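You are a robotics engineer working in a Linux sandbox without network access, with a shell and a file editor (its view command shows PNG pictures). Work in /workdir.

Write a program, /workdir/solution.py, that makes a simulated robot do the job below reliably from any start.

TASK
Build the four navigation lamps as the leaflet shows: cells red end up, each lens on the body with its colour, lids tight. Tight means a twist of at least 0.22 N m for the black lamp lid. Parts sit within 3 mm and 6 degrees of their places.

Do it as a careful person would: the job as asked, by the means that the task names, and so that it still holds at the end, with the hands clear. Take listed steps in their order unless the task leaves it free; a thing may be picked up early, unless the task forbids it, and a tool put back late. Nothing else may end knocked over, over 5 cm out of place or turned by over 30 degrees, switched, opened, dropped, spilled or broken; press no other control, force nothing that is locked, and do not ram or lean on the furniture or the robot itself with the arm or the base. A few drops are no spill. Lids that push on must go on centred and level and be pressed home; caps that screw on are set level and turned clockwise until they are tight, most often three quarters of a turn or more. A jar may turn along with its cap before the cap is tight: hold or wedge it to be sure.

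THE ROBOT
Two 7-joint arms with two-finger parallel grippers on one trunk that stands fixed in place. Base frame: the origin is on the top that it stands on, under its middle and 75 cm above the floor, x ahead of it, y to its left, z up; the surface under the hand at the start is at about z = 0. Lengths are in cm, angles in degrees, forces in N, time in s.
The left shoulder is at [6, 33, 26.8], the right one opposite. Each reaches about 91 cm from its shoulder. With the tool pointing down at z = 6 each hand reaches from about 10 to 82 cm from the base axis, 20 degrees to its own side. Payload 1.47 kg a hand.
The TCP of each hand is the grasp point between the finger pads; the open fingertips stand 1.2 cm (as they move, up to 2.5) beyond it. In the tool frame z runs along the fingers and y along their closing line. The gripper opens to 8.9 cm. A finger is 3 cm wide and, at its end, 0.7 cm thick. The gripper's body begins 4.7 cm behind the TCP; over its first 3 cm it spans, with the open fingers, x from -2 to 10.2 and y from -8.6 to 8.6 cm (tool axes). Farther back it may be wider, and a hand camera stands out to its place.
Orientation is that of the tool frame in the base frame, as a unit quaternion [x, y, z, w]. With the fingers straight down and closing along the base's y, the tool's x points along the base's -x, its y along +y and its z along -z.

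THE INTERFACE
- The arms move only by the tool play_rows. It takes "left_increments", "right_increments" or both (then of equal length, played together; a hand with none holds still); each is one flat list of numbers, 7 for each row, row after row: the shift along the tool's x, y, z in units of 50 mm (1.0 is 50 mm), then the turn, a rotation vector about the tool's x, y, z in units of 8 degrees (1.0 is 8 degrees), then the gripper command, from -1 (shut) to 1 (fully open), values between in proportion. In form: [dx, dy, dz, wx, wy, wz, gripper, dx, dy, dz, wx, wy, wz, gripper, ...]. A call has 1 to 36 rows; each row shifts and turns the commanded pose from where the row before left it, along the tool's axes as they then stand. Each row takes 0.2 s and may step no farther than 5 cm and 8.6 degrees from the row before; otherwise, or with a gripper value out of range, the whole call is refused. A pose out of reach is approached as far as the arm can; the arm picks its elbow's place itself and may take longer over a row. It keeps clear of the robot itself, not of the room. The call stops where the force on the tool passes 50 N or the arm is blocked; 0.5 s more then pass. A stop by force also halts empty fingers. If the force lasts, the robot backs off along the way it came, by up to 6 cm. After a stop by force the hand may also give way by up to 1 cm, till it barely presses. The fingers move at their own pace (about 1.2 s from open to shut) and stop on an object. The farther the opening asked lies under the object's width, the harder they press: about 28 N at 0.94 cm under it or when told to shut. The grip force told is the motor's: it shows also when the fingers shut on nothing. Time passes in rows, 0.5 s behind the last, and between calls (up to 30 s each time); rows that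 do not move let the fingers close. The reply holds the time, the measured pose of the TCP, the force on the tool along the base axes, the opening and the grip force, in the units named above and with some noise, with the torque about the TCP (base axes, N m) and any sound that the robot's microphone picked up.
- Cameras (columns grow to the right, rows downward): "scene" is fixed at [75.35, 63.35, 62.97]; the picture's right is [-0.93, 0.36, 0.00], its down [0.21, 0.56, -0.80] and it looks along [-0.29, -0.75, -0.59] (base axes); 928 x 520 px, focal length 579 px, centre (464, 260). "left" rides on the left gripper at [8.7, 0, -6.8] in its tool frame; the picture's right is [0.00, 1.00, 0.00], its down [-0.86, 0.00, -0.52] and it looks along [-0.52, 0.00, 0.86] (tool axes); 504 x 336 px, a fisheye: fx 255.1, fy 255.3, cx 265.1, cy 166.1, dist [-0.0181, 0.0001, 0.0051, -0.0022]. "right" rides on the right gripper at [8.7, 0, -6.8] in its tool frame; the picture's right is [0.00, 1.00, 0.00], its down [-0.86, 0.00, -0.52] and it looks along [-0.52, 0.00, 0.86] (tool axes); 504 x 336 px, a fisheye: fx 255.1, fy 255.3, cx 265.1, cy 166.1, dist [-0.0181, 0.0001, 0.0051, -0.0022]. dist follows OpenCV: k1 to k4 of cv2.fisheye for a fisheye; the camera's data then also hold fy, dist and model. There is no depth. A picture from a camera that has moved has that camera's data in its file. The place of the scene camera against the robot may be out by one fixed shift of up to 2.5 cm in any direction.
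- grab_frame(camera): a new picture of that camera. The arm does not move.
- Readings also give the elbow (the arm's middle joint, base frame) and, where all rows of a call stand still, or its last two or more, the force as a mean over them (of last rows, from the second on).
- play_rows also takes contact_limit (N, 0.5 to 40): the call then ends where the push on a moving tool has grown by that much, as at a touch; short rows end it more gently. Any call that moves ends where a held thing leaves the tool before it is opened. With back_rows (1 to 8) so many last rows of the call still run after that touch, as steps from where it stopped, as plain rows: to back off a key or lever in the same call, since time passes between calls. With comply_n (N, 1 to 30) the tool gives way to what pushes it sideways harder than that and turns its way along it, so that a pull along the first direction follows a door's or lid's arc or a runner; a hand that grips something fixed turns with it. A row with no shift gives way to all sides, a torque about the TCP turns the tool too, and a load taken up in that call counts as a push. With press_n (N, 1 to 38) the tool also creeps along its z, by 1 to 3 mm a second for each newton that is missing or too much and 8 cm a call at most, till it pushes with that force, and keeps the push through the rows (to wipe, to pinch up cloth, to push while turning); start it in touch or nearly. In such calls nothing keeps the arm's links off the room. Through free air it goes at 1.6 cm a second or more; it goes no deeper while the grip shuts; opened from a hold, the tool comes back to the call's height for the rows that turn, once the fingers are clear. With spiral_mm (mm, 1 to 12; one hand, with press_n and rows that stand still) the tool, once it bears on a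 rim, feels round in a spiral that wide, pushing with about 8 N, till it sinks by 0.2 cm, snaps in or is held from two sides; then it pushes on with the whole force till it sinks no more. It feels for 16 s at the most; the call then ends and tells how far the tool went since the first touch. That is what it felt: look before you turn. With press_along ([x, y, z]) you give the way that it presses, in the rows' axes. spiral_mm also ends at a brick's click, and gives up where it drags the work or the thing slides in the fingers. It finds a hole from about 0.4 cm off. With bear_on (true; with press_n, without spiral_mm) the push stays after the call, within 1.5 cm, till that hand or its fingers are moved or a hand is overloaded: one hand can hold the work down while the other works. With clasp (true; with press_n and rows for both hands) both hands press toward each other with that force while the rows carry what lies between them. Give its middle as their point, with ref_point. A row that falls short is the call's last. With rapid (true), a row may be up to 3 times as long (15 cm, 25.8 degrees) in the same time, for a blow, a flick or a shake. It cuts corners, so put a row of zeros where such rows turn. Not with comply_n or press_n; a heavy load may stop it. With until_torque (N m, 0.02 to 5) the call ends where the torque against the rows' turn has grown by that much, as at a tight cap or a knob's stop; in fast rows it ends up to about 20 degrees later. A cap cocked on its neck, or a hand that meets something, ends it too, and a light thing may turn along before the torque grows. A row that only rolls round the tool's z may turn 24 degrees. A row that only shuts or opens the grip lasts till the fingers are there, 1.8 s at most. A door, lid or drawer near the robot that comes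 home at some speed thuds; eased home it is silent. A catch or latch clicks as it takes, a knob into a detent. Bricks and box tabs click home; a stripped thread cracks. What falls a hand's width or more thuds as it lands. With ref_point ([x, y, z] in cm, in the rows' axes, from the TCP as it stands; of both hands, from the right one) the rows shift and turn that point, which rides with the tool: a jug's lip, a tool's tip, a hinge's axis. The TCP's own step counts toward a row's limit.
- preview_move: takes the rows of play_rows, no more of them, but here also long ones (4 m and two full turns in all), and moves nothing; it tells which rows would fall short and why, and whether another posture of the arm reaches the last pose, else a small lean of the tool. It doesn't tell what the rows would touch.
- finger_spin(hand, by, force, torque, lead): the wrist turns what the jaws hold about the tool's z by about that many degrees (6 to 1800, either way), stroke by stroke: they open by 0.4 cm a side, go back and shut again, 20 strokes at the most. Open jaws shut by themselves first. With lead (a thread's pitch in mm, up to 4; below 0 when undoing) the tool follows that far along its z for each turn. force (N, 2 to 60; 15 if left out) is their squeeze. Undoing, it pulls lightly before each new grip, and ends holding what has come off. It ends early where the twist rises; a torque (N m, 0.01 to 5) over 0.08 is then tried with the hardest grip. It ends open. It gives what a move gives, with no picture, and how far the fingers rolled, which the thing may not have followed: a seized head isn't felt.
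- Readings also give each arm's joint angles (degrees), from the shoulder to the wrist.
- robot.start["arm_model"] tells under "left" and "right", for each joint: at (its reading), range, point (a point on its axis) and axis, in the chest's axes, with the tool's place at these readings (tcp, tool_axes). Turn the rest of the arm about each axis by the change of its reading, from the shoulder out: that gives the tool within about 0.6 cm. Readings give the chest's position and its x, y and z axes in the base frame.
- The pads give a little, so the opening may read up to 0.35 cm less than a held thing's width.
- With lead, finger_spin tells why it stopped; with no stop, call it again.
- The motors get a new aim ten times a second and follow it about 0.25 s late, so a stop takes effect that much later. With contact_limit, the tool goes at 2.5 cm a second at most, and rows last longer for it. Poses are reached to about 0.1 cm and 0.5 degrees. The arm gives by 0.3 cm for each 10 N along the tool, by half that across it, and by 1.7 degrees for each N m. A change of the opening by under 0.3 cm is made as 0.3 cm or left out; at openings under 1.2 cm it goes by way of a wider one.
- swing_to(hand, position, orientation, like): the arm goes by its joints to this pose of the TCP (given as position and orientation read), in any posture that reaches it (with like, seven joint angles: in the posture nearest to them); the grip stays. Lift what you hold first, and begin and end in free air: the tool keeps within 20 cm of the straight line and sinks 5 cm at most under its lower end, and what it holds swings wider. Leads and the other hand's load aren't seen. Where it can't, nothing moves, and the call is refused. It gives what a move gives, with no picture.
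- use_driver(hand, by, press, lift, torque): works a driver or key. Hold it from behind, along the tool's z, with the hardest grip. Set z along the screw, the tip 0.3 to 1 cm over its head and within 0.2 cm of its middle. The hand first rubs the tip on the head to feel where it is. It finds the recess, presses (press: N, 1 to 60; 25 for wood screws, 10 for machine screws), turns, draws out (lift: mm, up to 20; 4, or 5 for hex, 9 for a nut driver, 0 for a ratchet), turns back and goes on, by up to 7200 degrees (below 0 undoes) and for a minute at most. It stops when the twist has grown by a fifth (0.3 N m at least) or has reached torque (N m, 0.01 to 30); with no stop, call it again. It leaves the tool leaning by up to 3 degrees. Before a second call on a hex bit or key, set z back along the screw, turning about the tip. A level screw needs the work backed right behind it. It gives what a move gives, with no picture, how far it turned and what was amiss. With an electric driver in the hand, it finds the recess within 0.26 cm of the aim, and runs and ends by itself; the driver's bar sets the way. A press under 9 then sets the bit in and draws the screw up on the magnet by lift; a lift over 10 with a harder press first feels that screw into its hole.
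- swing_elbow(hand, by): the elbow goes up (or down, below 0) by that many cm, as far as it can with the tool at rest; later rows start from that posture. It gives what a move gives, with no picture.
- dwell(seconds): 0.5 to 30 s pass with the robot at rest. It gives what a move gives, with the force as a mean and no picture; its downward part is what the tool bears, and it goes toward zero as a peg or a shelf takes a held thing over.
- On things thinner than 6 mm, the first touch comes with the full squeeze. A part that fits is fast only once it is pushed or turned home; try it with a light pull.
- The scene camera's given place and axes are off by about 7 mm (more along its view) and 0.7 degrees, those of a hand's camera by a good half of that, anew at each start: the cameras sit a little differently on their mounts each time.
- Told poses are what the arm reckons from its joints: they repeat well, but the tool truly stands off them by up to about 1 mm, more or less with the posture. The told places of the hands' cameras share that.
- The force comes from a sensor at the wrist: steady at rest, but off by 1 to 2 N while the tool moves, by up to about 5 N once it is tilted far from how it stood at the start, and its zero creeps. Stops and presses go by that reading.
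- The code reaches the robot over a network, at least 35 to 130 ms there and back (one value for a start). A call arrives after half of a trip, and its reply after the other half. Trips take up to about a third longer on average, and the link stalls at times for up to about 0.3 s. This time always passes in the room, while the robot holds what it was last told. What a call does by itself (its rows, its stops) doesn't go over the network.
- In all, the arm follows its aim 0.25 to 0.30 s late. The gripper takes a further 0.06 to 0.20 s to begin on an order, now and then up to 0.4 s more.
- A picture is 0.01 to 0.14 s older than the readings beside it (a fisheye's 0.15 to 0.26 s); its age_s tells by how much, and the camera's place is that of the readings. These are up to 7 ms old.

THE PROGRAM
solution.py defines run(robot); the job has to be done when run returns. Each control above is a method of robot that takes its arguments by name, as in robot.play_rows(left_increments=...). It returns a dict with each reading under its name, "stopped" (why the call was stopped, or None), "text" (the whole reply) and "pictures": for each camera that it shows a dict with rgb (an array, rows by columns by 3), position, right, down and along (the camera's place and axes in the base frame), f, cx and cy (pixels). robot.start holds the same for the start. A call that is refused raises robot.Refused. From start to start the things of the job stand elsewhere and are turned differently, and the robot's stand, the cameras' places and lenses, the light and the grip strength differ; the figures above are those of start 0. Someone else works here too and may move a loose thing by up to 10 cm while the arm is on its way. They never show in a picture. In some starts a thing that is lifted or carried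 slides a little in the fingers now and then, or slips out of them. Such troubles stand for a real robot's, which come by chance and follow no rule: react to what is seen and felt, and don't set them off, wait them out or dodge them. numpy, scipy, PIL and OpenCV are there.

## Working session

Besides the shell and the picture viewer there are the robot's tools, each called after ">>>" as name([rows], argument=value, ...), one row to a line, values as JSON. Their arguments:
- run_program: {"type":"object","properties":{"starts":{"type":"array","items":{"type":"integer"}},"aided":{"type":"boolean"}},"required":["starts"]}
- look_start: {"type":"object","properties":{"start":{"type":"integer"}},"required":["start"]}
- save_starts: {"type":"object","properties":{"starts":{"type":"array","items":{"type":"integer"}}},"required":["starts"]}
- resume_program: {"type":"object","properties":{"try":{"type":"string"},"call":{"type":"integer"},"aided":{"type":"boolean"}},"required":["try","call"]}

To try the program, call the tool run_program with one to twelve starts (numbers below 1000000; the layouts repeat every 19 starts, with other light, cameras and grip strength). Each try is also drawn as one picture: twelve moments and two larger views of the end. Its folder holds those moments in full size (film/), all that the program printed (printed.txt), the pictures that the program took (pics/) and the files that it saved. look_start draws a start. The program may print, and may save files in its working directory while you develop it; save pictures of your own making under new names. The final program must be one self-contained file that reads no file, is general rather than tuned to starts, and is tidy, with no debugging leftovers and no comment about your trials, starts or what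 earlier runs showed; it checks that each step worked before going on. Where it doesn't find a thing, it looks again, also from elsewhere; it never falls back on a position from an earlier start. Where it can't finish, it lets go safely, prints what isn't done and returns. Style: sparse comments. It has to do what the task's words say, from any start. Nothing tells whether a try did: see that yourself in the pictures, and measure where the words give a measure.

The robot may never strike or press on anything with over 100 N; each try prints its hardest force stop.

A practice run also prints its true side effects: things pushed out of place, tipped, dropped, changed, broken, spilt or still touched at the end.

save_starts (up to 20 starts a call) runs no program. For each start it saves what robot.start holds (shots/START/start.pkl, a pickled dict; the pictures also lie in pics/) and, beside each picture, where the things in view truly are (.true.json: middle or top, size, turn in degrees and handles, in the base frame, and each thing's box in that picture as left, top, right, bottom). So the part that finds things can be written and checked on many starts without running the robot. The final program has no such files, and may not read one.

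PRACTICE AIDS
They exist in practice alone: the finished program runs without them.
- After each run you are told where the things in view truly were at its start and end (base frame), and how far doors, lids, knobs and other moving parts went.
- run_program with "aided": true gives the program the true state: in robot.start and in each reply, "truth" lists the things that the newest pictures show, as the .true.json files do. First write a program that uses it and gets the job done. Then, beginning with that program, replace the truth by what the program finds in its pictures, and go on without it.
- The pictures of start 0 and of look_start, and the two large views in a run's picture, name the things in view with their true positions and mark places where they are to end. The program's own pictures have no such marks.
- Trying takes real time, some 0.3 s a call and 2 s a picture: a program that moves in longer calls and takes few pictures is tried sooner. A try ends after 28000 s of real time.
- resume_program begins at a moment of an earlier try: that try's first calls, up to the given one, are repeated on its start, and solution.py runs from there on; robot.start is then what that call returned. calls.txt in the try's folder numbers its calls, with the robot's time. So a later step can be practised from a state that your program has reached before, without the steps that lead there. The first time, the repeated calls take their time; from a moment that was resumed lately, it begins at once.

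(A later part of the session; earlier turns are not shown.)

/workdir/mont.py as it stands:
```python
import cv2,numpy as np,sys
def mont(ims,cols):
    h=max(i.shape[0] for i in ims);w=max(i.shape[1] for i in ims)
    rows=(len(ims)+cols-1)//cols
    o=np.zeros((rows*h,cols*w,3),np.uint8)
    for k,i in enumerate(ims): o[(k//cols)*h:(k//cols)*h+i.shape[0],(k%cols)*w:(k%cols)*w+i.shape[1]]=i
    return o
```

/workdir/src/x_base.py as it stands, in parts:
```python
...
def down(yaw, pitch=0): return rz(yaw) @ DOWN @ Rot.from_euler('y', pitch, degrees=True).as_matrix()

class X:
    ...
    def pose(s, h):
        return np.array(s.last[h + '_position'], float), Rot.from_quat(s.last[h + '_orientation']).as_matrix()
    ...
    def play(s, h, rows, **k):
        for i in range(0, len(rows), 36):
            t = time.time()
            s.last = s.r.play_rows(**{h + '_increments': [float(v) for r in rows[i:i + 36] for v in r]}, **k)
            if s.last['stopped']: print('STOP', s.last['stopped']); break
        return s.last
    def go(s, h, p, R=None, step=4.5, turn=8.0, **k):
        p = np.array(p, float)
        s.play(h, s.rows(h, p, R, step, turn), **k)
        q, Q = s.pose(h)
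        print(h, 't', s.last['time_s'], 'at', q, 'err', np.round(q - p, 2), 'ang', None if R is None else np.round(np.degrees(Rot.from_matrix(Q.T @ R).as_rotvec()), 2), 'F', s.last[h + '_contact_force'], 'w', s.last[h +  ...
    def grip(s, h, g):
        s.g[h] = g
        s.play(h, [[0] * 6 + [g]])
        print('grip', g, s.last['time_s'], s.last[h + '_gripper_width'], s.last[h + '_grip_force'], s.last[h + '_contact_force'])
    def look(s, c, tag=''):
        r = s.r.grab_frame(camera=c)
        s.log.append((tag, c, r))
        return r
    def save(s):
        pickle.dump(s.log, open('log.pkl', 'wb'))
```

>>> run_program(starts=[0], aided=true)

```text
start 0: the program ran to its end; ended at 23 s after 29 calls; force stops 0; side effects: none; picture: runs/002_start0/film.png
truly, at the start (base frame, cm): lamp rack middle [49.6, -6.2, 5.5], turned -179.0 degrees; blue cell middle [55.0, -41.5, 3.4], turned 90.0 degrees; blue cell middle [55.0, -36.5, 3.4], turned 90.0 degrees; blue cell middle [55.0, -31.5, 3.4], turned 90.0 degrees; blue cell middle [55.0, -26.5, 3.4], turned 90.0 degrees; blue cell middle [50.0, -41.5, 3.4], turned 90.0 degrees; blue cell middle [50.0, -36.5, 3.4], turned 90.0 degrees; blue cell middle [50.0, -31.5, 3.4], turned 90.0 degrees; blue cell middle [50.0, -26.5, 3.4], turned 90.0 degrees; white led ring middle [44.2, -39.0, 1.6], turned 90.0 degrees; white led ring middle [44.3, -23.5, 1.6], turned -142.0 degrees; white led ring middle [33.5, -27.7, 1.2], turned 97.0 degrees; white led ring middle [36.2, -21.0, 1.2], turned 167.0 degrees; yellow lens middle [46.5, 20.0, 3.2], turned 90.0 degrees; white lens middle [27.7, 25.8, 2.3], turned -89.0 degrees; red lens middle [38.0, 20.0, 3.2], turned 90.0 degrees
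truly, at the end (base frame, cm): lamp rack middle [49.6, -6.2, 5.5], turned -179.0 degrees; blue cell middle [55.0, -31.5, 3.4], turned 90.0 degrees; blue cell middle [55.0, -26.5, 3.4], turned 90.0 degrees; blue cell middle [50.0, -31.5, 3.4], turned 90.0 degrees; blue cell middle [50.0, -26.5, 3.4], turned 90.0 degrees; white led ring middle [44.2, -39.0, 1.6], turned 90.0 degrees; white led ring middle [44.3, -23.5, 1.6], turned -142.0 degrees; white led ring middle [33.5, -27.7, 1.2], turned 97.0 degrees; white led ring middle [36.2, -21.0, 1.2], turned 167.0 degrees; yellow lens middle [46.5, 20.0, 3.2], turned 90.0 degrees; white lens middle [27.7, 25.8, 2.3], turned -89.0 degrees; red lens middle [38.0, 20.0, 3.2], turned 90.0 degrees; green lens middle [46.5, 11.2, 3.2], turned 90.0 degrees; black lamp lid middle [38.0, 28.8, 1.9], turned 90.0 degrees; black lamp lid middle [46.5, 28.8, 1.9], turned 90.0 degrees; black lamp lid middle [54.2, 10.4, 1.9], turned -154.0 degrees
-40.0]
chest position: [-0.0, 0.01, 26.79]
chest axes: [[1.0, 0.0, 0.0], [0.0, 1.0, 0.0], [0.0, 0.0, 1.0]]
dict_keys([]) 2.7689802646636963
taken dict_keys(['stopped', 'text', 'taken', 'truth', 'pictures']) 3.8743345737457275
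right t 3.2 at [ 50.12 -26.58   9.04] err [ 0.12 -0.08  0.04] ang [-0.11 -0.11  0.  ] F [-0.8, 0.2, -0.2] w 8.89 [113.5, -33.5, -102.1, 129.6, -43.5, 51.7, -140.4]
right t 4.4 at [ 44.28 -23.49   7.95] err [-0.02  0.01 -0.05] ang [-0.34  0.57 -0.11] F [-0.2, -0.4, -0.2] w 8.89 [105.5, -28.9, -92.4, 141.4, -43.2, 45.6, -134.1]
left t 6.3 at [45.99 25.1  21.99] err [-0.01  0.1  -0.01] ang [-0.11  0.    0.  ] F [0.1, 0.0, 0.0] w 8.89 [50.9, -14.2, -37.3, 130.1, -9.6, 61.7, -160.9]
left t 7.9 at [46.51 19.99  8.97] err [ 0.01 -0.01 -0.03] ang [ 0.11 -0.23  0.  ] F [0.0, 0.1, 0.3] w 8.89 [53.5, 5.7, -35.6, 136.7, 5.2, 39.0, -166.0]
left t 9.2 at [52.02 25.97  9.08] err [ 0.02 -0.03  0.08] ang [0. 0. 0.] F [0.0, 0.1, 0.1] w 8.89 [27.2, 11.5, -18.7, 128.1, 5.6, 41.1, -175.4]
left t 11.2 at [39.92 40.07 24.86] err [-0.08  0.07 -0.14] ang [-0.23  0.46 -0.11] F [0.0, 0.4, 0.2] w 8.89 [28.8, -31.4, -34.5, 137.3, -18.1, 69.8, -175.4]
right t 12.5 at [ 44.29 -23.59  20.04] err [-0.01 -0.09  0.04] ang [0.34 0.23 0.  ] F [-0.5, -0.4, 0.2] w 8.89 [88.0, -35.2, -65.7, 133.1, -34.5, 66.9, -138.1]
right t 14.2 at [49.08 -6.04 19.95] err [ 0.08 -0.04 -0.05] ang [-0.11 -0.34 -0.23] F [0.3, -0.4, 0.0] w 8.89 [147.0, -25.9, -105.8, 109.5, -27.3, 65.9, -128.1]
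right t 15.7 at [ 54.02 -11.01  13.96] err [ 0.02 -0.01 -0.04] ang [0.23 0.11 0.34] F [-0.5, -0.3, 0.0] w 8.89 [148.3, -33.2, -115.0, 109.4, -34.8, 60.0, -132.0]
right t 18.1 at [ 54.01 -10.92  14.09] err [0.01 0.08 0.09] ang [-0.16  0.04 -0.25] F [-0.9, -0.2, 0.4] w 8.89 [140.1, -63.9, -90.1, 106.0, -64.9, 82.8, -175.2]
right t 19.3 at [ 54.03 -11.    14.03] err [0.03 0.   0.03] ang [  0.08  -0.08 -24.91] F [-0.4, -0.3, -0.2] w 8.89 [144.9, -91.7, -71.6, 104.4, -86.9, 108.3, -175.5]
right t 20.3 at [ 53.94 -10.87  14.12] err [ 3.94 -4.87 -9.88] ang [  0.08  -0.08 -24.91] F [-0.4, -0.5, 0.1] w 8.89 [146.7, -95.9, -68.2, 104.4, -90.3, 112.6, -175.2]
right t 21.2 at [ 53.95 -10.89  14.13] err [ 11.95  -0.89 -11.87] ang [ 2.6000e-01 -2.0000e-02 -1.0491e+02] F [-0.5, -0.5, 0.2] w 8.89 [146.7, -95.8, -68.3, 104.3, -90.3, 112.6, -175.2]
right t 22.3 at [ 53.95 -10.89  14.12] err [ 13.95 -10.89 -11.88] ang [ -18.03  -14.08 -103.75] F [-0.5, -0.4, 0.2] w 8.89 [146.7, -95.8, -68.3, 104.3, -90.3, 112.6, -175.2]
```

```bash
cd /workdir; ls runs/002_start0 runs/002_start0/pics | head -40; head -30 runs/002_start0/printed.txt | cut -c1-250; cat runs/002_start0/calls.txt | cut -c1-200 | tail -12; python3 -c "
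from mont import *
import pickle
L=pickle.load(open('runs/002_start0/log.pkl','rb'))
ims=[cv2.resize(r['pictures'][c]['rgb'][:,:,::-1],None,fx=2,fy=2,interpolation=cv2.INTER_CUBIC) for t,c,r in L if c!='scene']
cv2.imwrite('v/a.png',mont(ims[:6],2));cv2.imwrite('v/b.png',mont(ims[6:10],2))
print(L[0][2]['truth'][:2] if isinstance(L[0][2]['truth'],list) else L[0][2]['truth'].keys())
for t in L[4][2]['truth']: print(t)
"
```

```text
runs/002_start0:
calls.txt
film
film.png
log.pkl
pics
printed.txt
solution.py

runs/002_start0/pics:
000_left.json
000_left.png
000_right.json
000_right.png
000_scene.json
000_scene.png
002_right.json
002_right.png
004_right.json
004_right.png
006_right.json
006_right.png
009_left.json
009_left.png
011_left.json
011_left.png
013_left.json
013_left.png
018_right.json
018_right.png
020_right.json
020_right.png
023_right.json
023_right.png
025_right.json
025_right.png
027_right.json
027_right.png
029_right.json
029_right.png
right t 1.8 at [ 49.93 -33.94  15.93] err [-0.07  0.06 -0.07] ang [ 0.   -0.34  0.11] F [-0.3, 0.0, -0.2] w 8.89 [92.1, -33.5, -85.8, 127.1, -38.4, 62.1, -152.4]
time_s: 1.8
left_position: [37.63, 10.7, 30.38]
left_orientation: [0.0, 1.0, 0.0, 0.0]
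left_contact_force: [0.0, 0.0, 0.0]
left_wrist_torque: [0.0, 0.0, 0.0]
left_gripper_width: 8.89
left_grip_force: 0.1
left_joint angles: [59.5, -19.3, -20.8, 122.6, -7.0, 75.6, -138.5]
left_elbow: [5.0, 38.3, 56.09]
right_position: [49.93, -33.94, 15.93]
right_orientation: [-0.001, 1.0, 0.0, -0.003]
right_contact_force: [-0.3, 0.0, -0.2]
right_wrist_torque: [0.03, -0.05, 0.0]
right_gripper_width: 8.89
right_grip_force: 0.0
right_joint angles: [92.1, -33.5, -85.8, 127.1, -38.4, 62.1, -152.4]
right_elbow: [11.78, -48.6, 51.5]
right joints allow a turn about the tool's z of: [350.0, -40.0]
chest position: [-0.0, 0.01, 26.79]
chest axes: [[1.0, 0.0, 0.0], [0.0, 1.0, 0.0], [0.0, 0.0, 1.0]]
dict_keys([]) 2.7689802646636963
taken dict_keys(['stopped', 'text', 'taken', 'truth', 'pictures']) 3.8743345737457275
right t 3.2 at [ 50.12 -26.58   9.04] err [ 0.12 -0.08  0.04] ang [-0.11 -0.11  0.  ] F [-0.8, 0.2, -0.2] w 8.89 [113.5, -33.5, -102.1, 129.6, -43.5, 51.7, -140.4]
right t 4.4 at [ 44.28 -23.49   7.95] err [-0.02  0.01 -0.05] ang [-0.34  0.57 -0.11] F [-0.2, -0.4, -0.2] w 8.89 [105.5, -28.9, -92.4, 141.4, -43.2, 45.6, -134.1]
left t 6.3 at [45.99 25.1  21.99] err [-0.01  0.1  -0.01] ang [-0.11  0.    0.  ] F [0.1, 0.0, 0.0] w 8.89 [50.9, -14.2, -37.3, 130.1, -9.6, 61.7, -160.9]
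left t 7.9 at [46.51 19.99  8.97] err [ 0.01 -0.01 -0.03] ang [ 0.11 -0.23  0.  ] F [0.0, 0.1, 0.3] w 8.89 [53.5, 5.7, -35.6, 136.7, 5.2, 39.0, -166.0]
left t 9.2 at [52.02 25.97  9.08] err [ 0.02 -0.03  0.08] ang [0. 0. 0.] F [0.0, 0.1, 0.1] w 8.89 [27.2, 11.5, -18.7, 128.1, 5.6, 41.1, -175.4]
left t 11.2 at [39.92 40.07 24.86] err [-0.08  0.07 -0.14] ang [-0.23  0.46 -0.11] F [0.0, 0.4, 0.2] w 8.89 [28.8, -31.4, -34.5, 137.3, -18.1, 69.8, -175.4]
right t 12.5 at [ 44.29 -23.59  20.04] err [-0.01 -0.09  0.04] ang [0.34 0.23 0.  ] F [-0.5, -0.4, 0.2] w 8.89 [88.0, -35.2, -65.7, 133.1, -34.5, 66.9, -138.1]
18 15.8 s grab_frame
19 18.1 s play_rows
20 18.2 s grab_frame
21 19.3 s play_rows
22 19.4 s grab_frame
23 20.3 s play_rows
24 20.4 s grab_frame
25 21.2 s play_rows
26 21.4 s grab_frame
27 21.5 s grab_frame
28 22.3 s play_rows
29 22.4 s grab_frame
[{'name': 'lamp rack', 'centre': [49.6, -6.2, 5.5], 'size': [23.0, 21.0, 11.0], 'yaw': -179.0, 'tilt': 0, 'foot_top_z': [0.0, 11.0]}, {'name': 'blue cell', 'centre': [55.0, -41.5, 3.4], 'size': [1.4, 1.4, 5.0], 'yaw': 90.0, 'tilt': 0, 'foot_top_z': [0.9, 5.9]}]
{'name': 'lamp rack', 'centre': [49.6, -6.2, 5.5], 'size': [23.0, 21.0, 11.0], 'yaw': -179.0, 'tilt': 0, 'foot_top_z': [0.0, 11.0]}
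{'name': 'blue cell', 'centre': [55.0, -41.5, 3.4], 'size': [1.4, 1.4, 5.0], 'yaw': 90.0, 'tilt': 0, 'foot_top_z': [0.9, 5.9]}
{'name': 'blue cell', 'centre': [55.0, -36.5, 3.4], 'size': [1.4, 1.4, 5.0], 'yaw': 90.0, 'tilt': 0, 'foot_top_z': [0.9, 5.9]}
{'name': 'blue cell', 'centre': [55.0, -31.5, 3.4], 'size': [1.4, 1.4, 5.0], 'yaw': 90.0, 'tilt': 0, 'foot_top_z': [0.9, 5.9]}
{'name': 'blue cell', 'centre': [55.0, -26.5, 3.4], 'size': [1.4, 1.4, 5.0], 'yaw': 90.0, 'tilt': 0, 'foot_top_z': [0.9, 5.9]}
{'name': 'blue cell', 'centre': [50.0, -41.5, 3.4], 'size': [1.4, 1.4, 5.0], 'yaw': 90.0, 'tilt': 0, 'foot_top_z': [0.9, 5.9]}
{'name': 'blue cell', 'centre': [50.0, -36.5, 3.4], 'size': [1.4, 1.4, 5.0], 'yaw': 90.0, 'tilt': 0, 'foot_top_z': [0.9, 5.9]}
{'name': 'blue cell', 'centre': [50.0, -31.5, 3.4], 'size': [1.4, 1.4, 5.0], 'yaw': 90.0, 'tilt': 0, 'foot_top_z': [0.9, 5.9]}
{'name': 'blue cell', 'centre': [50.0, -26.5, 3.4], 'size': [1.4, 1.4, 5.0], 'yaw': 90.0, 'tilt': 0, 'foot_top_z': [0.9, 5.9]}
{'name': 'white led ring', 'centre': [44.2, -39.0, 1.6], 'size': [3.8, 3.8, 1.3], 'yaw': 90.0, 'tilt': 0, 'foot_top_z': [0.9, 2.2]}
{'name': 'white led ring', 'centre': [44.3, -23.5, 1.6], 'size': [3.8, 3.8, 1.3], 'yaw': -142.0, 'tilt': 0, 'foot_top_z': [0.9, 2.2]}
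{'name': 'white led ring', 'centre': [33.5, -27.7, 1.2], 'size': [3.8, 3.8, 1.3], 'yaw': 97.0, 'tilt': 19, 'foot_top_z': [-0.1, 2.6]}
{'name': 'white led ring', 'centre': [36.2, -21.0, 1.2], 'size': [3.8, 3.8, 1.3], 'yaw': 167.0, 'tilt': 19, 'foot_top_z': [-0.2, 2.6]}
{'name': 'yellow lens', 'centre': [46.5, 20.0, 3.2], 'size': [5.2, 5.2, 4.6], 'yaw': 90.0, 'tilt': 0, 'foot_top_z': [0.9, 5.5]}
{'name': 'white lens', 'centre': [27.7, 25.8, 2.3], 'size': [5.2, 5.2, 4.6], 'yaw': -89.0, 'tilt': 0, 'foot_top_z': [0.0, 4.6]}
{'name': 'red lens', 'centre': [38.0, 20.0, 3.2], 'size': [5.2, 5.2, 4.6], 'yaw': 90.0, 'tilt': 0, 'foot_top_z': [0.9, 5.5]}
```

View /workdir/v/a.png

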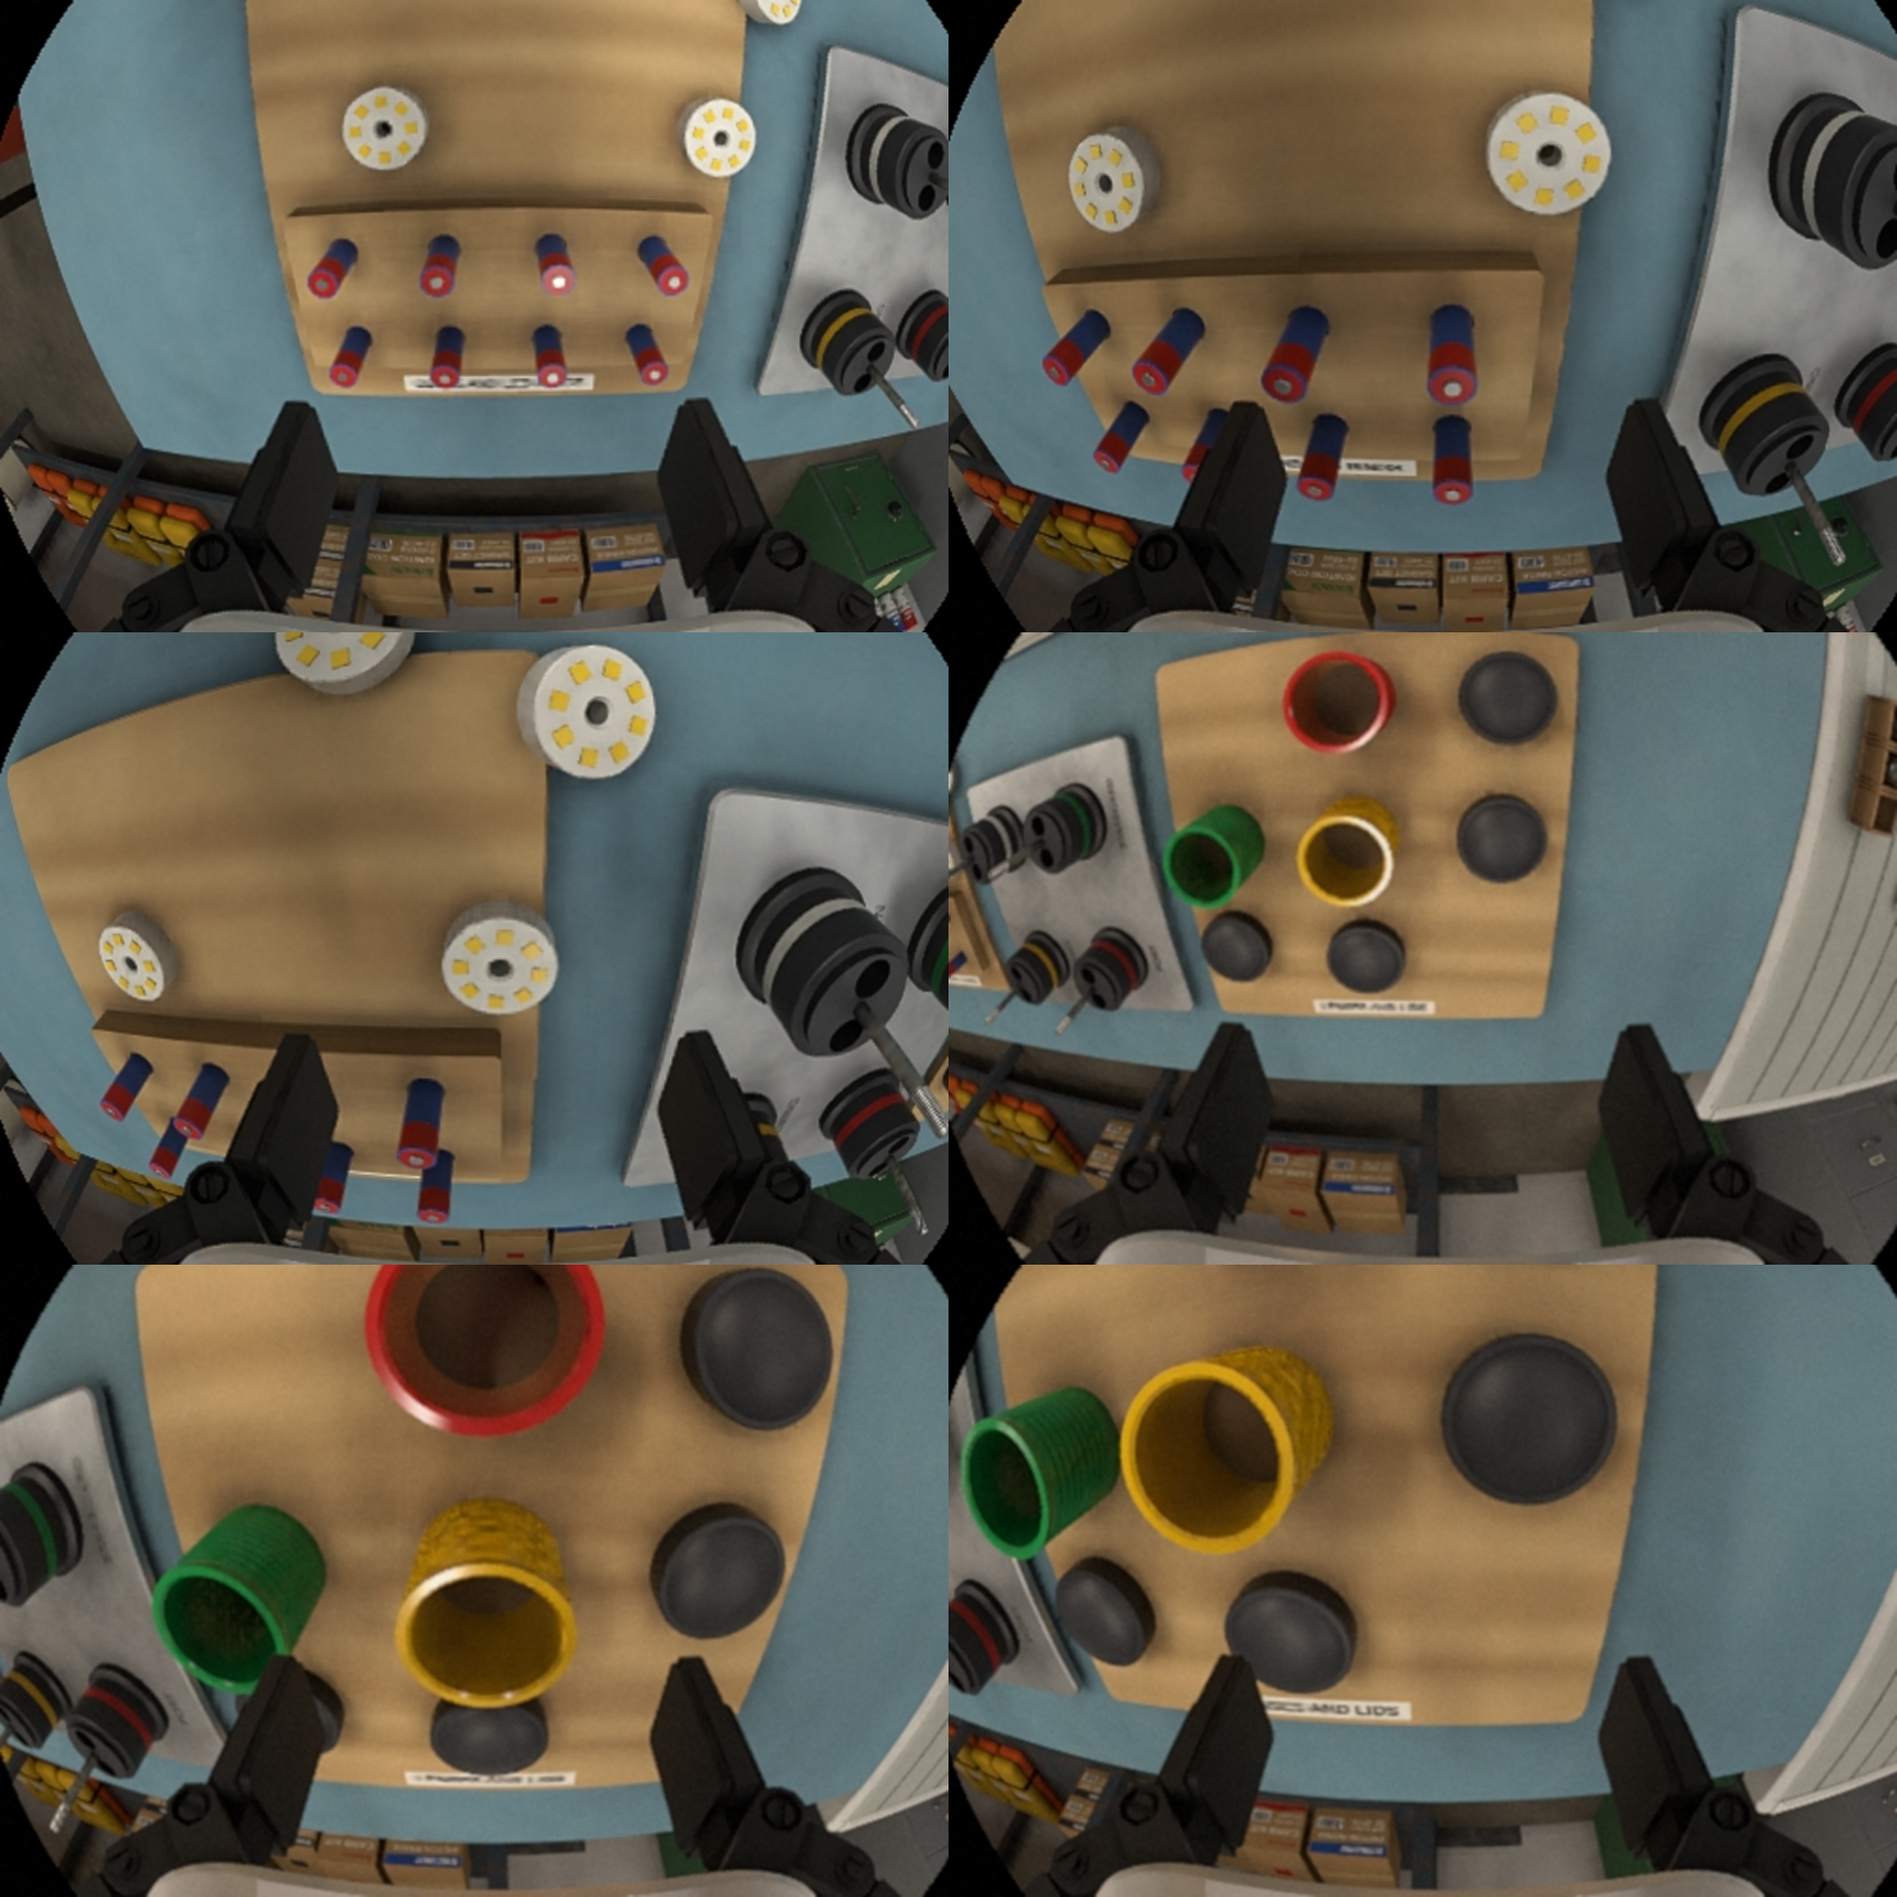

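View /workdir/v/b.png

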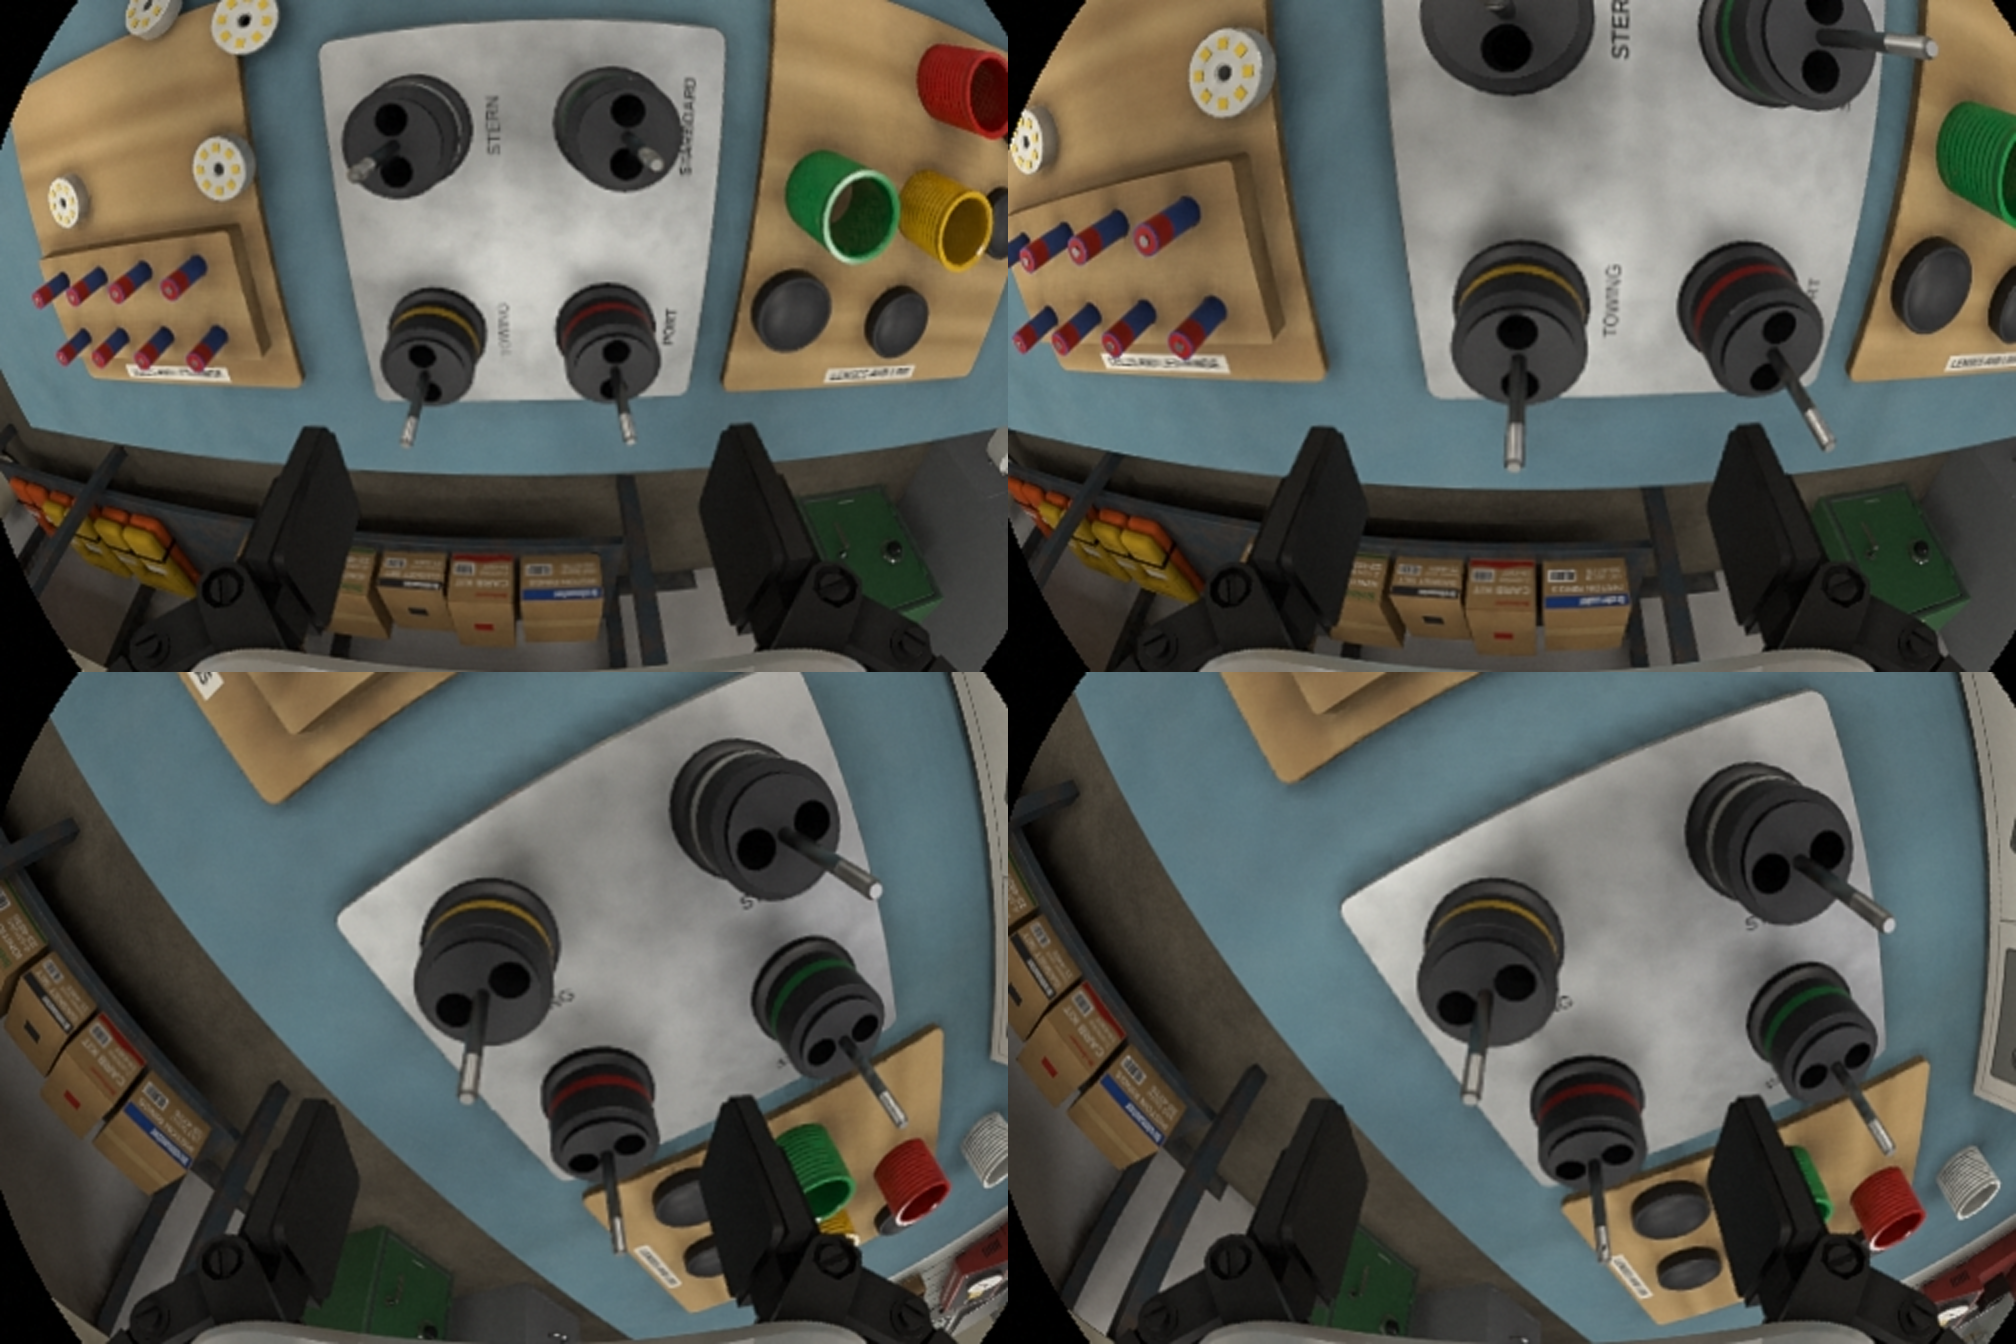

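```bash
cd /workdir; cat > src/x2.py <<'E'
def run(robot):
    x = X(robot)
    x.go('left', [40, 35, 28], down(-90))
    x.go('right', [50, -10, 24], down(0)); x.look('right')
    x.go('right', [50, -12, 22], down(-90)); x.look('right')
    x.go('right', [48, -6, 22], down(-180)); x.look('right')
    x.go('right', [44, -6, 24], down(-180,-25)); x.look('right','leaf')
    x.go('right', [44, -2, 18], down(-180,25)); x.look('right','leaf')
    x.go('right', [50, -4, 22], down(-260)); x.look('right')
    x.go('right', [52, -8, 15], down(-240)); x.look('right')
    x.go('right', [50, -8, 15], down(-180)); x.look('right');x.look('scene')
    x.go('right', [50, -8, 15], down(-130,20)); x.look('right')
    x.go('right', [50, -8, 15], down(-90)); x.look('right')
    x.go('right', [54, -8, 16], down(-40,-20)); x.look('right')
    x.go('right', [50, -8, 16], down(-90))
    for i in range(3):
        x.last = robot.dwell(seconds=0.5); print(x.pose('right')[0], x.last['right_orientation'])
    for d in [[.05,0,0],[.05,0,0],[0,.03,0],[0,.03,0],[0,0,.03],[0,0,0],[0,0,0],[-.1,-.06,-.03],[0,0,0]]:
        x.play('right',[[d[0]/5,d[1]/5,d[2]/5,0,0,0,1]]); print(d, x.pose('right')[0], x.last['right_orientation'], x.last['time_s'])
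    for g in [0.5,0,-0.5,-0.8,-1,-0.5,0]:
        x.grip('right',g); x.look('right','grip')
    print(x.last['text'])
    x.save()
E
cat src/x_base.py src/x2.py > solution.py
```

```text
(no output)
```

>>> run_program(starts=[0])

```text
start 0: the program ran to its end; ended at 52 s after 51 calls; force stops 0; side effects: none; picture: runs/003_start0/film.png
truly, at the start (base frame, cm): lamp rack middle [49.6, -6.2, 5.5], turned -179.0 degrees; blue cell middle [55.0, -41.5, 3.4], turned 90.0 degrees; blue cell middle [55.0, -36.5, 3.4], turned 90.0 degrees; blue cell middle [55.0, -31.5, 3.4], turned 90.0 degrees; blue cell middle [55.0, -26.5, 3.4], turned 90.0 degrees; blue cell middle [50.0, -41.5, 3.4], turned 90.0 degrees; blue cell middle [50.0, -36.5, 3.4], turned 90.0 degrees; blue cell middle [50.0, -31.5, 3.4], turned 90.0 degrees; blue cell middle [50.0, -26.5, 3.4], turned 90.0 degrees; white led ring middle [44.2, -39.0, 1.6], turned 90.0 degrees; white led ring middle [44.3, -23.5, 1.6], turned -142.0 degrees; white led ring middle [33.5, -27.7, 1.2], turned 97.0 degrees; white led ring middle [36.2, -21.0, 1.2], turned 167.0 degrees; yellow lens middle [46.5, 20.0, 3.2], turned 90.0 degrees; white lens middle [27.7, 25.8, 2.3], turned -89.0 degrees; red lens middle [38.0, 20.0, 3.2], turned 90.0 degrees
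truly, at the end (base frame, cm): lamp rack middle [49.6, -6.2, 5.5], turned -179.0 degrees; blue cell middle [55.0, -41.5, 3.4], turned 90.0 degrees; blue cell middle [55.0, -36.5, 3.4], turned 90.0 degrees; blue cell middle [55.0, -31.5, 3.4], turned 90.0 degrees; blue cell middle [55.0, -26.5, 3.4], turned 90.0 degrees; blue cell middle [50.0, -41.5, 3.4], turned 90.0 degrees; blue cell middle [50.0, -36.5, 3.4], turned 90.0 degrees; blue cell middle [50.0, -31.5, 3.4], turned 90.0 degrees; blue cell middle [50.0, -26.5, 3.4], turned 90.0 degrees; white led ring middle [44.2, -39.0, 1.6], turned 90.0 degrees; white led ring middle [44.3, -23.5, 1.6], turned -142.0 degrees; white led ring middle [33.5, -27.7, 1.2], turned 97.0 degrees; white led ring middle [36.2, -21.0, 1.2], turned 167.0 degrees; yellow lens middle [46.5, 20.0, 3.2], turned 90.0 degrees; white lens middle [27.7, 25.8, 2.3], turned -89.0 degrees; red lens middle [38.0, 20.0, 3.2], turned 90.0 degrees
0.05  0.01 -0.04] ang [-0.33  0.02 -0.1 ] F [-0.7, -0.3, 0.2] w 8.89 [109.4, 32.4, -86.6, 129.3, 62.5, 45.7, -66.1]
right t 26.5 at [50.05 -8.03 15.01] err [ 0.05 -0.03  0.01] ang [ 0.24  0.08 -0.16] F [-0.1, -0.3, 0.1] w 8.89 [95.5, 35.7, -76.0, 113.5, 39.3, 62.8, -87.6]
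right t 28.7 at [53.93 -7.93 16.04] err [-0.07  0.07  0.04] ang [-0.5   0.17  0.05] F [-0.1, -0.2, 0.5] w 8.89 [97.6, 37.1, -72.5, 113.2, 21.3, 49.2, -122.2]
right t 30.9 at [49.95 -7.98 16.  ] err [-0.05  0.02  0.  ] ang [ 0.24 -0.41  0.16] F [-0.8, -0.5, -0.3] w 8.89 [96.4, 34.7, -77.2, 113.2, 38.6, 63.8, -87.5]
[49.98 -7.99 16.03] [0.705, 0.709, 0.003, -0.001]
[49.98 -7.99 16.03] [0.705, 0.709, 0.003, -0.001]
[49.98 -7.99 16.03] [0.705, 0.709, 0.003, -0.001]
[0.05, 0, 0] [49.98 -7.99 16.03] [0.705, 0.709, 0.003, -0.001] 35.1
[0.05, 0, 0] [50.02 -7.89 16.02] [0.705, 0.709, 0.003, -0.001] 35.9
[0, 0.03, 0] [50.01 -7.89 16.02] [0.705, 0.709, 0.003, -0.001] 36.8
[0, 0.03, 0] [50.1  -7.95 16.03] [0.705, 0.709, 0.003, -0.001] 37.6
[0, 0, 0.03] [50.11 -7.96 16.03] [0.705, 0.709, 0.003, -0.001] 38.5
[0, 0, 0] [50.11 -7.96 16.03] [0.705, 0.709, 0.003, -0.001] 39.4
[0, 0, 0] [50.11 -7.96 16.03] [0.705, 0.709, 0.003, -0.001] 40.2
[-0.1, -0.06, -0.03] [50.09 -8.04 16.01] [0.705, 0.709, 0.003, -0.001] 41.1
[0, 0, 0] [50.09 -8.03 16.01] [0.705, 0.709, 0.003, -0.001] 41.9
grip 0.5 43.2 6.69 0.1 [-0.3, 0.1, 0.2]
grip 0 44.6 4.49 0.1 [-0.4, 0.1, 0.1]
grip -0.5 45.9 2.2 0.1 [-0.4, 0.1, 0.2]
grip -0.8 47.3 0.79 0.0 [-0.3, 0.1, 0.2]
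grip -1 48.7 0.0 23.1 [-0.4, 0.1, 0.3]
grip -0.5 50.1 2.2 0.0 [-0.3, 0.2, 0.2]
grip 0 51.7 4.49 0.0 [-0.3, 0.1, 0.2]
time_s: 51.7
left_position: [39.67, 31.61, 28.34]
left_orientation: [0.625, 0.78, -0.001, -0.001]
left_contact_force: [0.0, 0.2, 0.1]
left_mean force: [-0.03, 0.19, 0.03]
left_wrist_torque: [-0.03, 0.01, -0.01]
left_gripper_width: 8.89
left_grip_force: 0.0
left_joint angles: [140.4, -111.0, -24.7, 121.9, -69.5, 155.4, -175.2]
left_elbow: [29.79, 49.8, 20.8]
right_position: [49.99, -7.99, 15.97]
right_orientation: [0.705, 0.709, 0.003, -0.001]
right_contact_force: [-0.3, 0.1, 0.2]
right_mean force: [-0.38, 0.16, 0.2]
right_wrist_torque: [-0.02, -0.05, 0.0]
right_gripper_width: 4.49
right_grip_force: 0.0
right_joint angles: [96.3, 34.6, -77.1, 113.1, 38.4, 63.7, -87.6]
right_elbow: [9.11, -14.9, 50.2]
right joints allow a turn about the tool's z of: [280.0, -100.0]
chest position: [-0.0, 0.01, 26.79]
chest axes: [[1.0, 0.0, 0.0], [0.0, 1.0, 0.0], [0.0, 0.0, 1.0]]
```

```bash
cd /workdir; head -14 runs/003_start0/printed.txt | cut -c1-200; python3 -c "
from mont import *
import pickle
L=pickle.load(open('runs/003_start0/log.pkl','rb'))
ims=[cv2.resize(r['pictures'][c]['rgb'][:,:,::-1],None,fx=2,fy=2,interpolation=cv2.INTER_CUBIC) for t,c,r in L if t=='leaf']
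sc=[r['pictures'][c]['rgb'][:,:,::-1] for t,c,r in L if c=='scene']
g=[r['pictures'][c]['rgb'][:,:,::-1] for t,c,r in L if t=='grip']
cv2.imwrite('v/a.png',mont([ims[0],ims[1],sc[0],mont(g[1:5],2)],2))
"
```

```text
left t 3.6 at [39.68 31.58 28.31] err [-0.32 -3.42  0.31] ang [-0.16 -0.   12.59] F [-0.1, 0.0, 0.3] w 8.89 [140.6, -111.1, -24.7, 121.9, -69.6, 155.5, -175.2]
right t 5.3 at [49.98 -9.97 24.01] err [-0.02  0.03  0.01] ang [-0.23 -0.11  0.  ] F [-0.6, 0.7, 0.3] w 8.89 [92.2, 12.5, -69.4, 108.9, 12.4, 67.4, -161.6]
right t 8.5 at [ 50.   -12.03  21.93] err [ 0.   -0.03 -0.07] ang [ 0.24 -0.08  0.08] F [-0.1, -0.3, -0.1] w 8.89 [102.1, 27.6, -87.3, 112.6, 29.8, 68.7, -86.7]
right t 11.6 at [48.07 -5.99 22.12] err [0.07 0.01 0.12] ang [ 0.11  0.   -0.  ] F [-0.2, -0.2, -0.2] w 8.89 [104.3, 49.4, -94.9, 107.0, 49.6, 82.6, -1.8]
right t 13.2 at [43.94 -5.97 23.97] err [-0.06  0.03 -0.03] ang [-0.31 -0.04  0.19] F [0.2, -0.5, -0.3] w 8.89 [84.9, 43.3, -80.7, 89.7, 44.2, 108.9, 2.0]
right t 15.4 at [44.03 -2.13 18.06] err [ 0.03 -0.13  0.06] ang [ 0.25  0.29 -0.06] F [-0.4, 0.4, 0.3] w 8.89 [131.3, 64.5, -98.6, 130.4, 64.2, 55.1, 1.6]
right t 18.4 at [49.94 -3.83 22.01] err [-0.06  0.17  0.01] ang [ 0.07  0.09 -0.1 ] F [-0.3, -0.2, 0.2] w 8.89 [98.0, 57.9, -95.6, 99.8, 57.5, 89.6, 76.8]
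right t 19.9 at [52.02 -8.06 14.97] err [ 0.02 -0.06 -0.03] ang [-0.17 -0.3   0.25] F [-0.3, -0.1, 0.0] w 8.89 [94.3, 58.8, -88.4, 107.2, 60.2, 79.6, 49.9]
right t 22.3 at [49.96 -8.03 14.96] err [-0.04 -0.03 -0.04] ang [-0.23 -0.    0.11] F [-0.5, 0.0, 0.0] w 8.89 [98.3, 49.1, -85.0, 112.1, 52.4, 72.2, -5.8]
right t 24.6 at [50.05 -7.99 14.96] err [ 0.05  0.01 -0.04] ang [-0.33  0.02 -0.1 ] F [-0.7, -0.3, 0.2] w 8.89 [109.4, 32.4, -86.6, 129.3, 62.5, 45.7, -66.1]
right t 26.5 at [50.05 -8.03 15.01] err [ 0.05 -0.03  0.01] ang [ 0.24  0.08 -0.16] F [-0.1, -0.3, 0.1] w 8.89 [95.5, 35.7, -76.0, 113.5, 39.3, 62.8, -87.6]
right t 28.7 at [53.93 -7.93 16.04] err [-0.07  0.07  0.04] ang [-0.5   0.17  0.05] F [-0.1, -0.2, 0.5] w 8.89 [97.6, 37.1, -72.5, 113.2, 21.3, 49.2, -122.2]
right t 30.9 at [49.95 -7.98 16.  ] err [-0.05  0.02  0.  ] ang [ 0.24 -0.41  0.16] F [-0.8, -0.5, -0.3] w 8.89 [96.4, 34.7, -77.2, 113.2, 38.6, 63.8, -87.5]
[49.98 -7.99 16.03] [0.705, 0.709, 0.003, -0.001]
```

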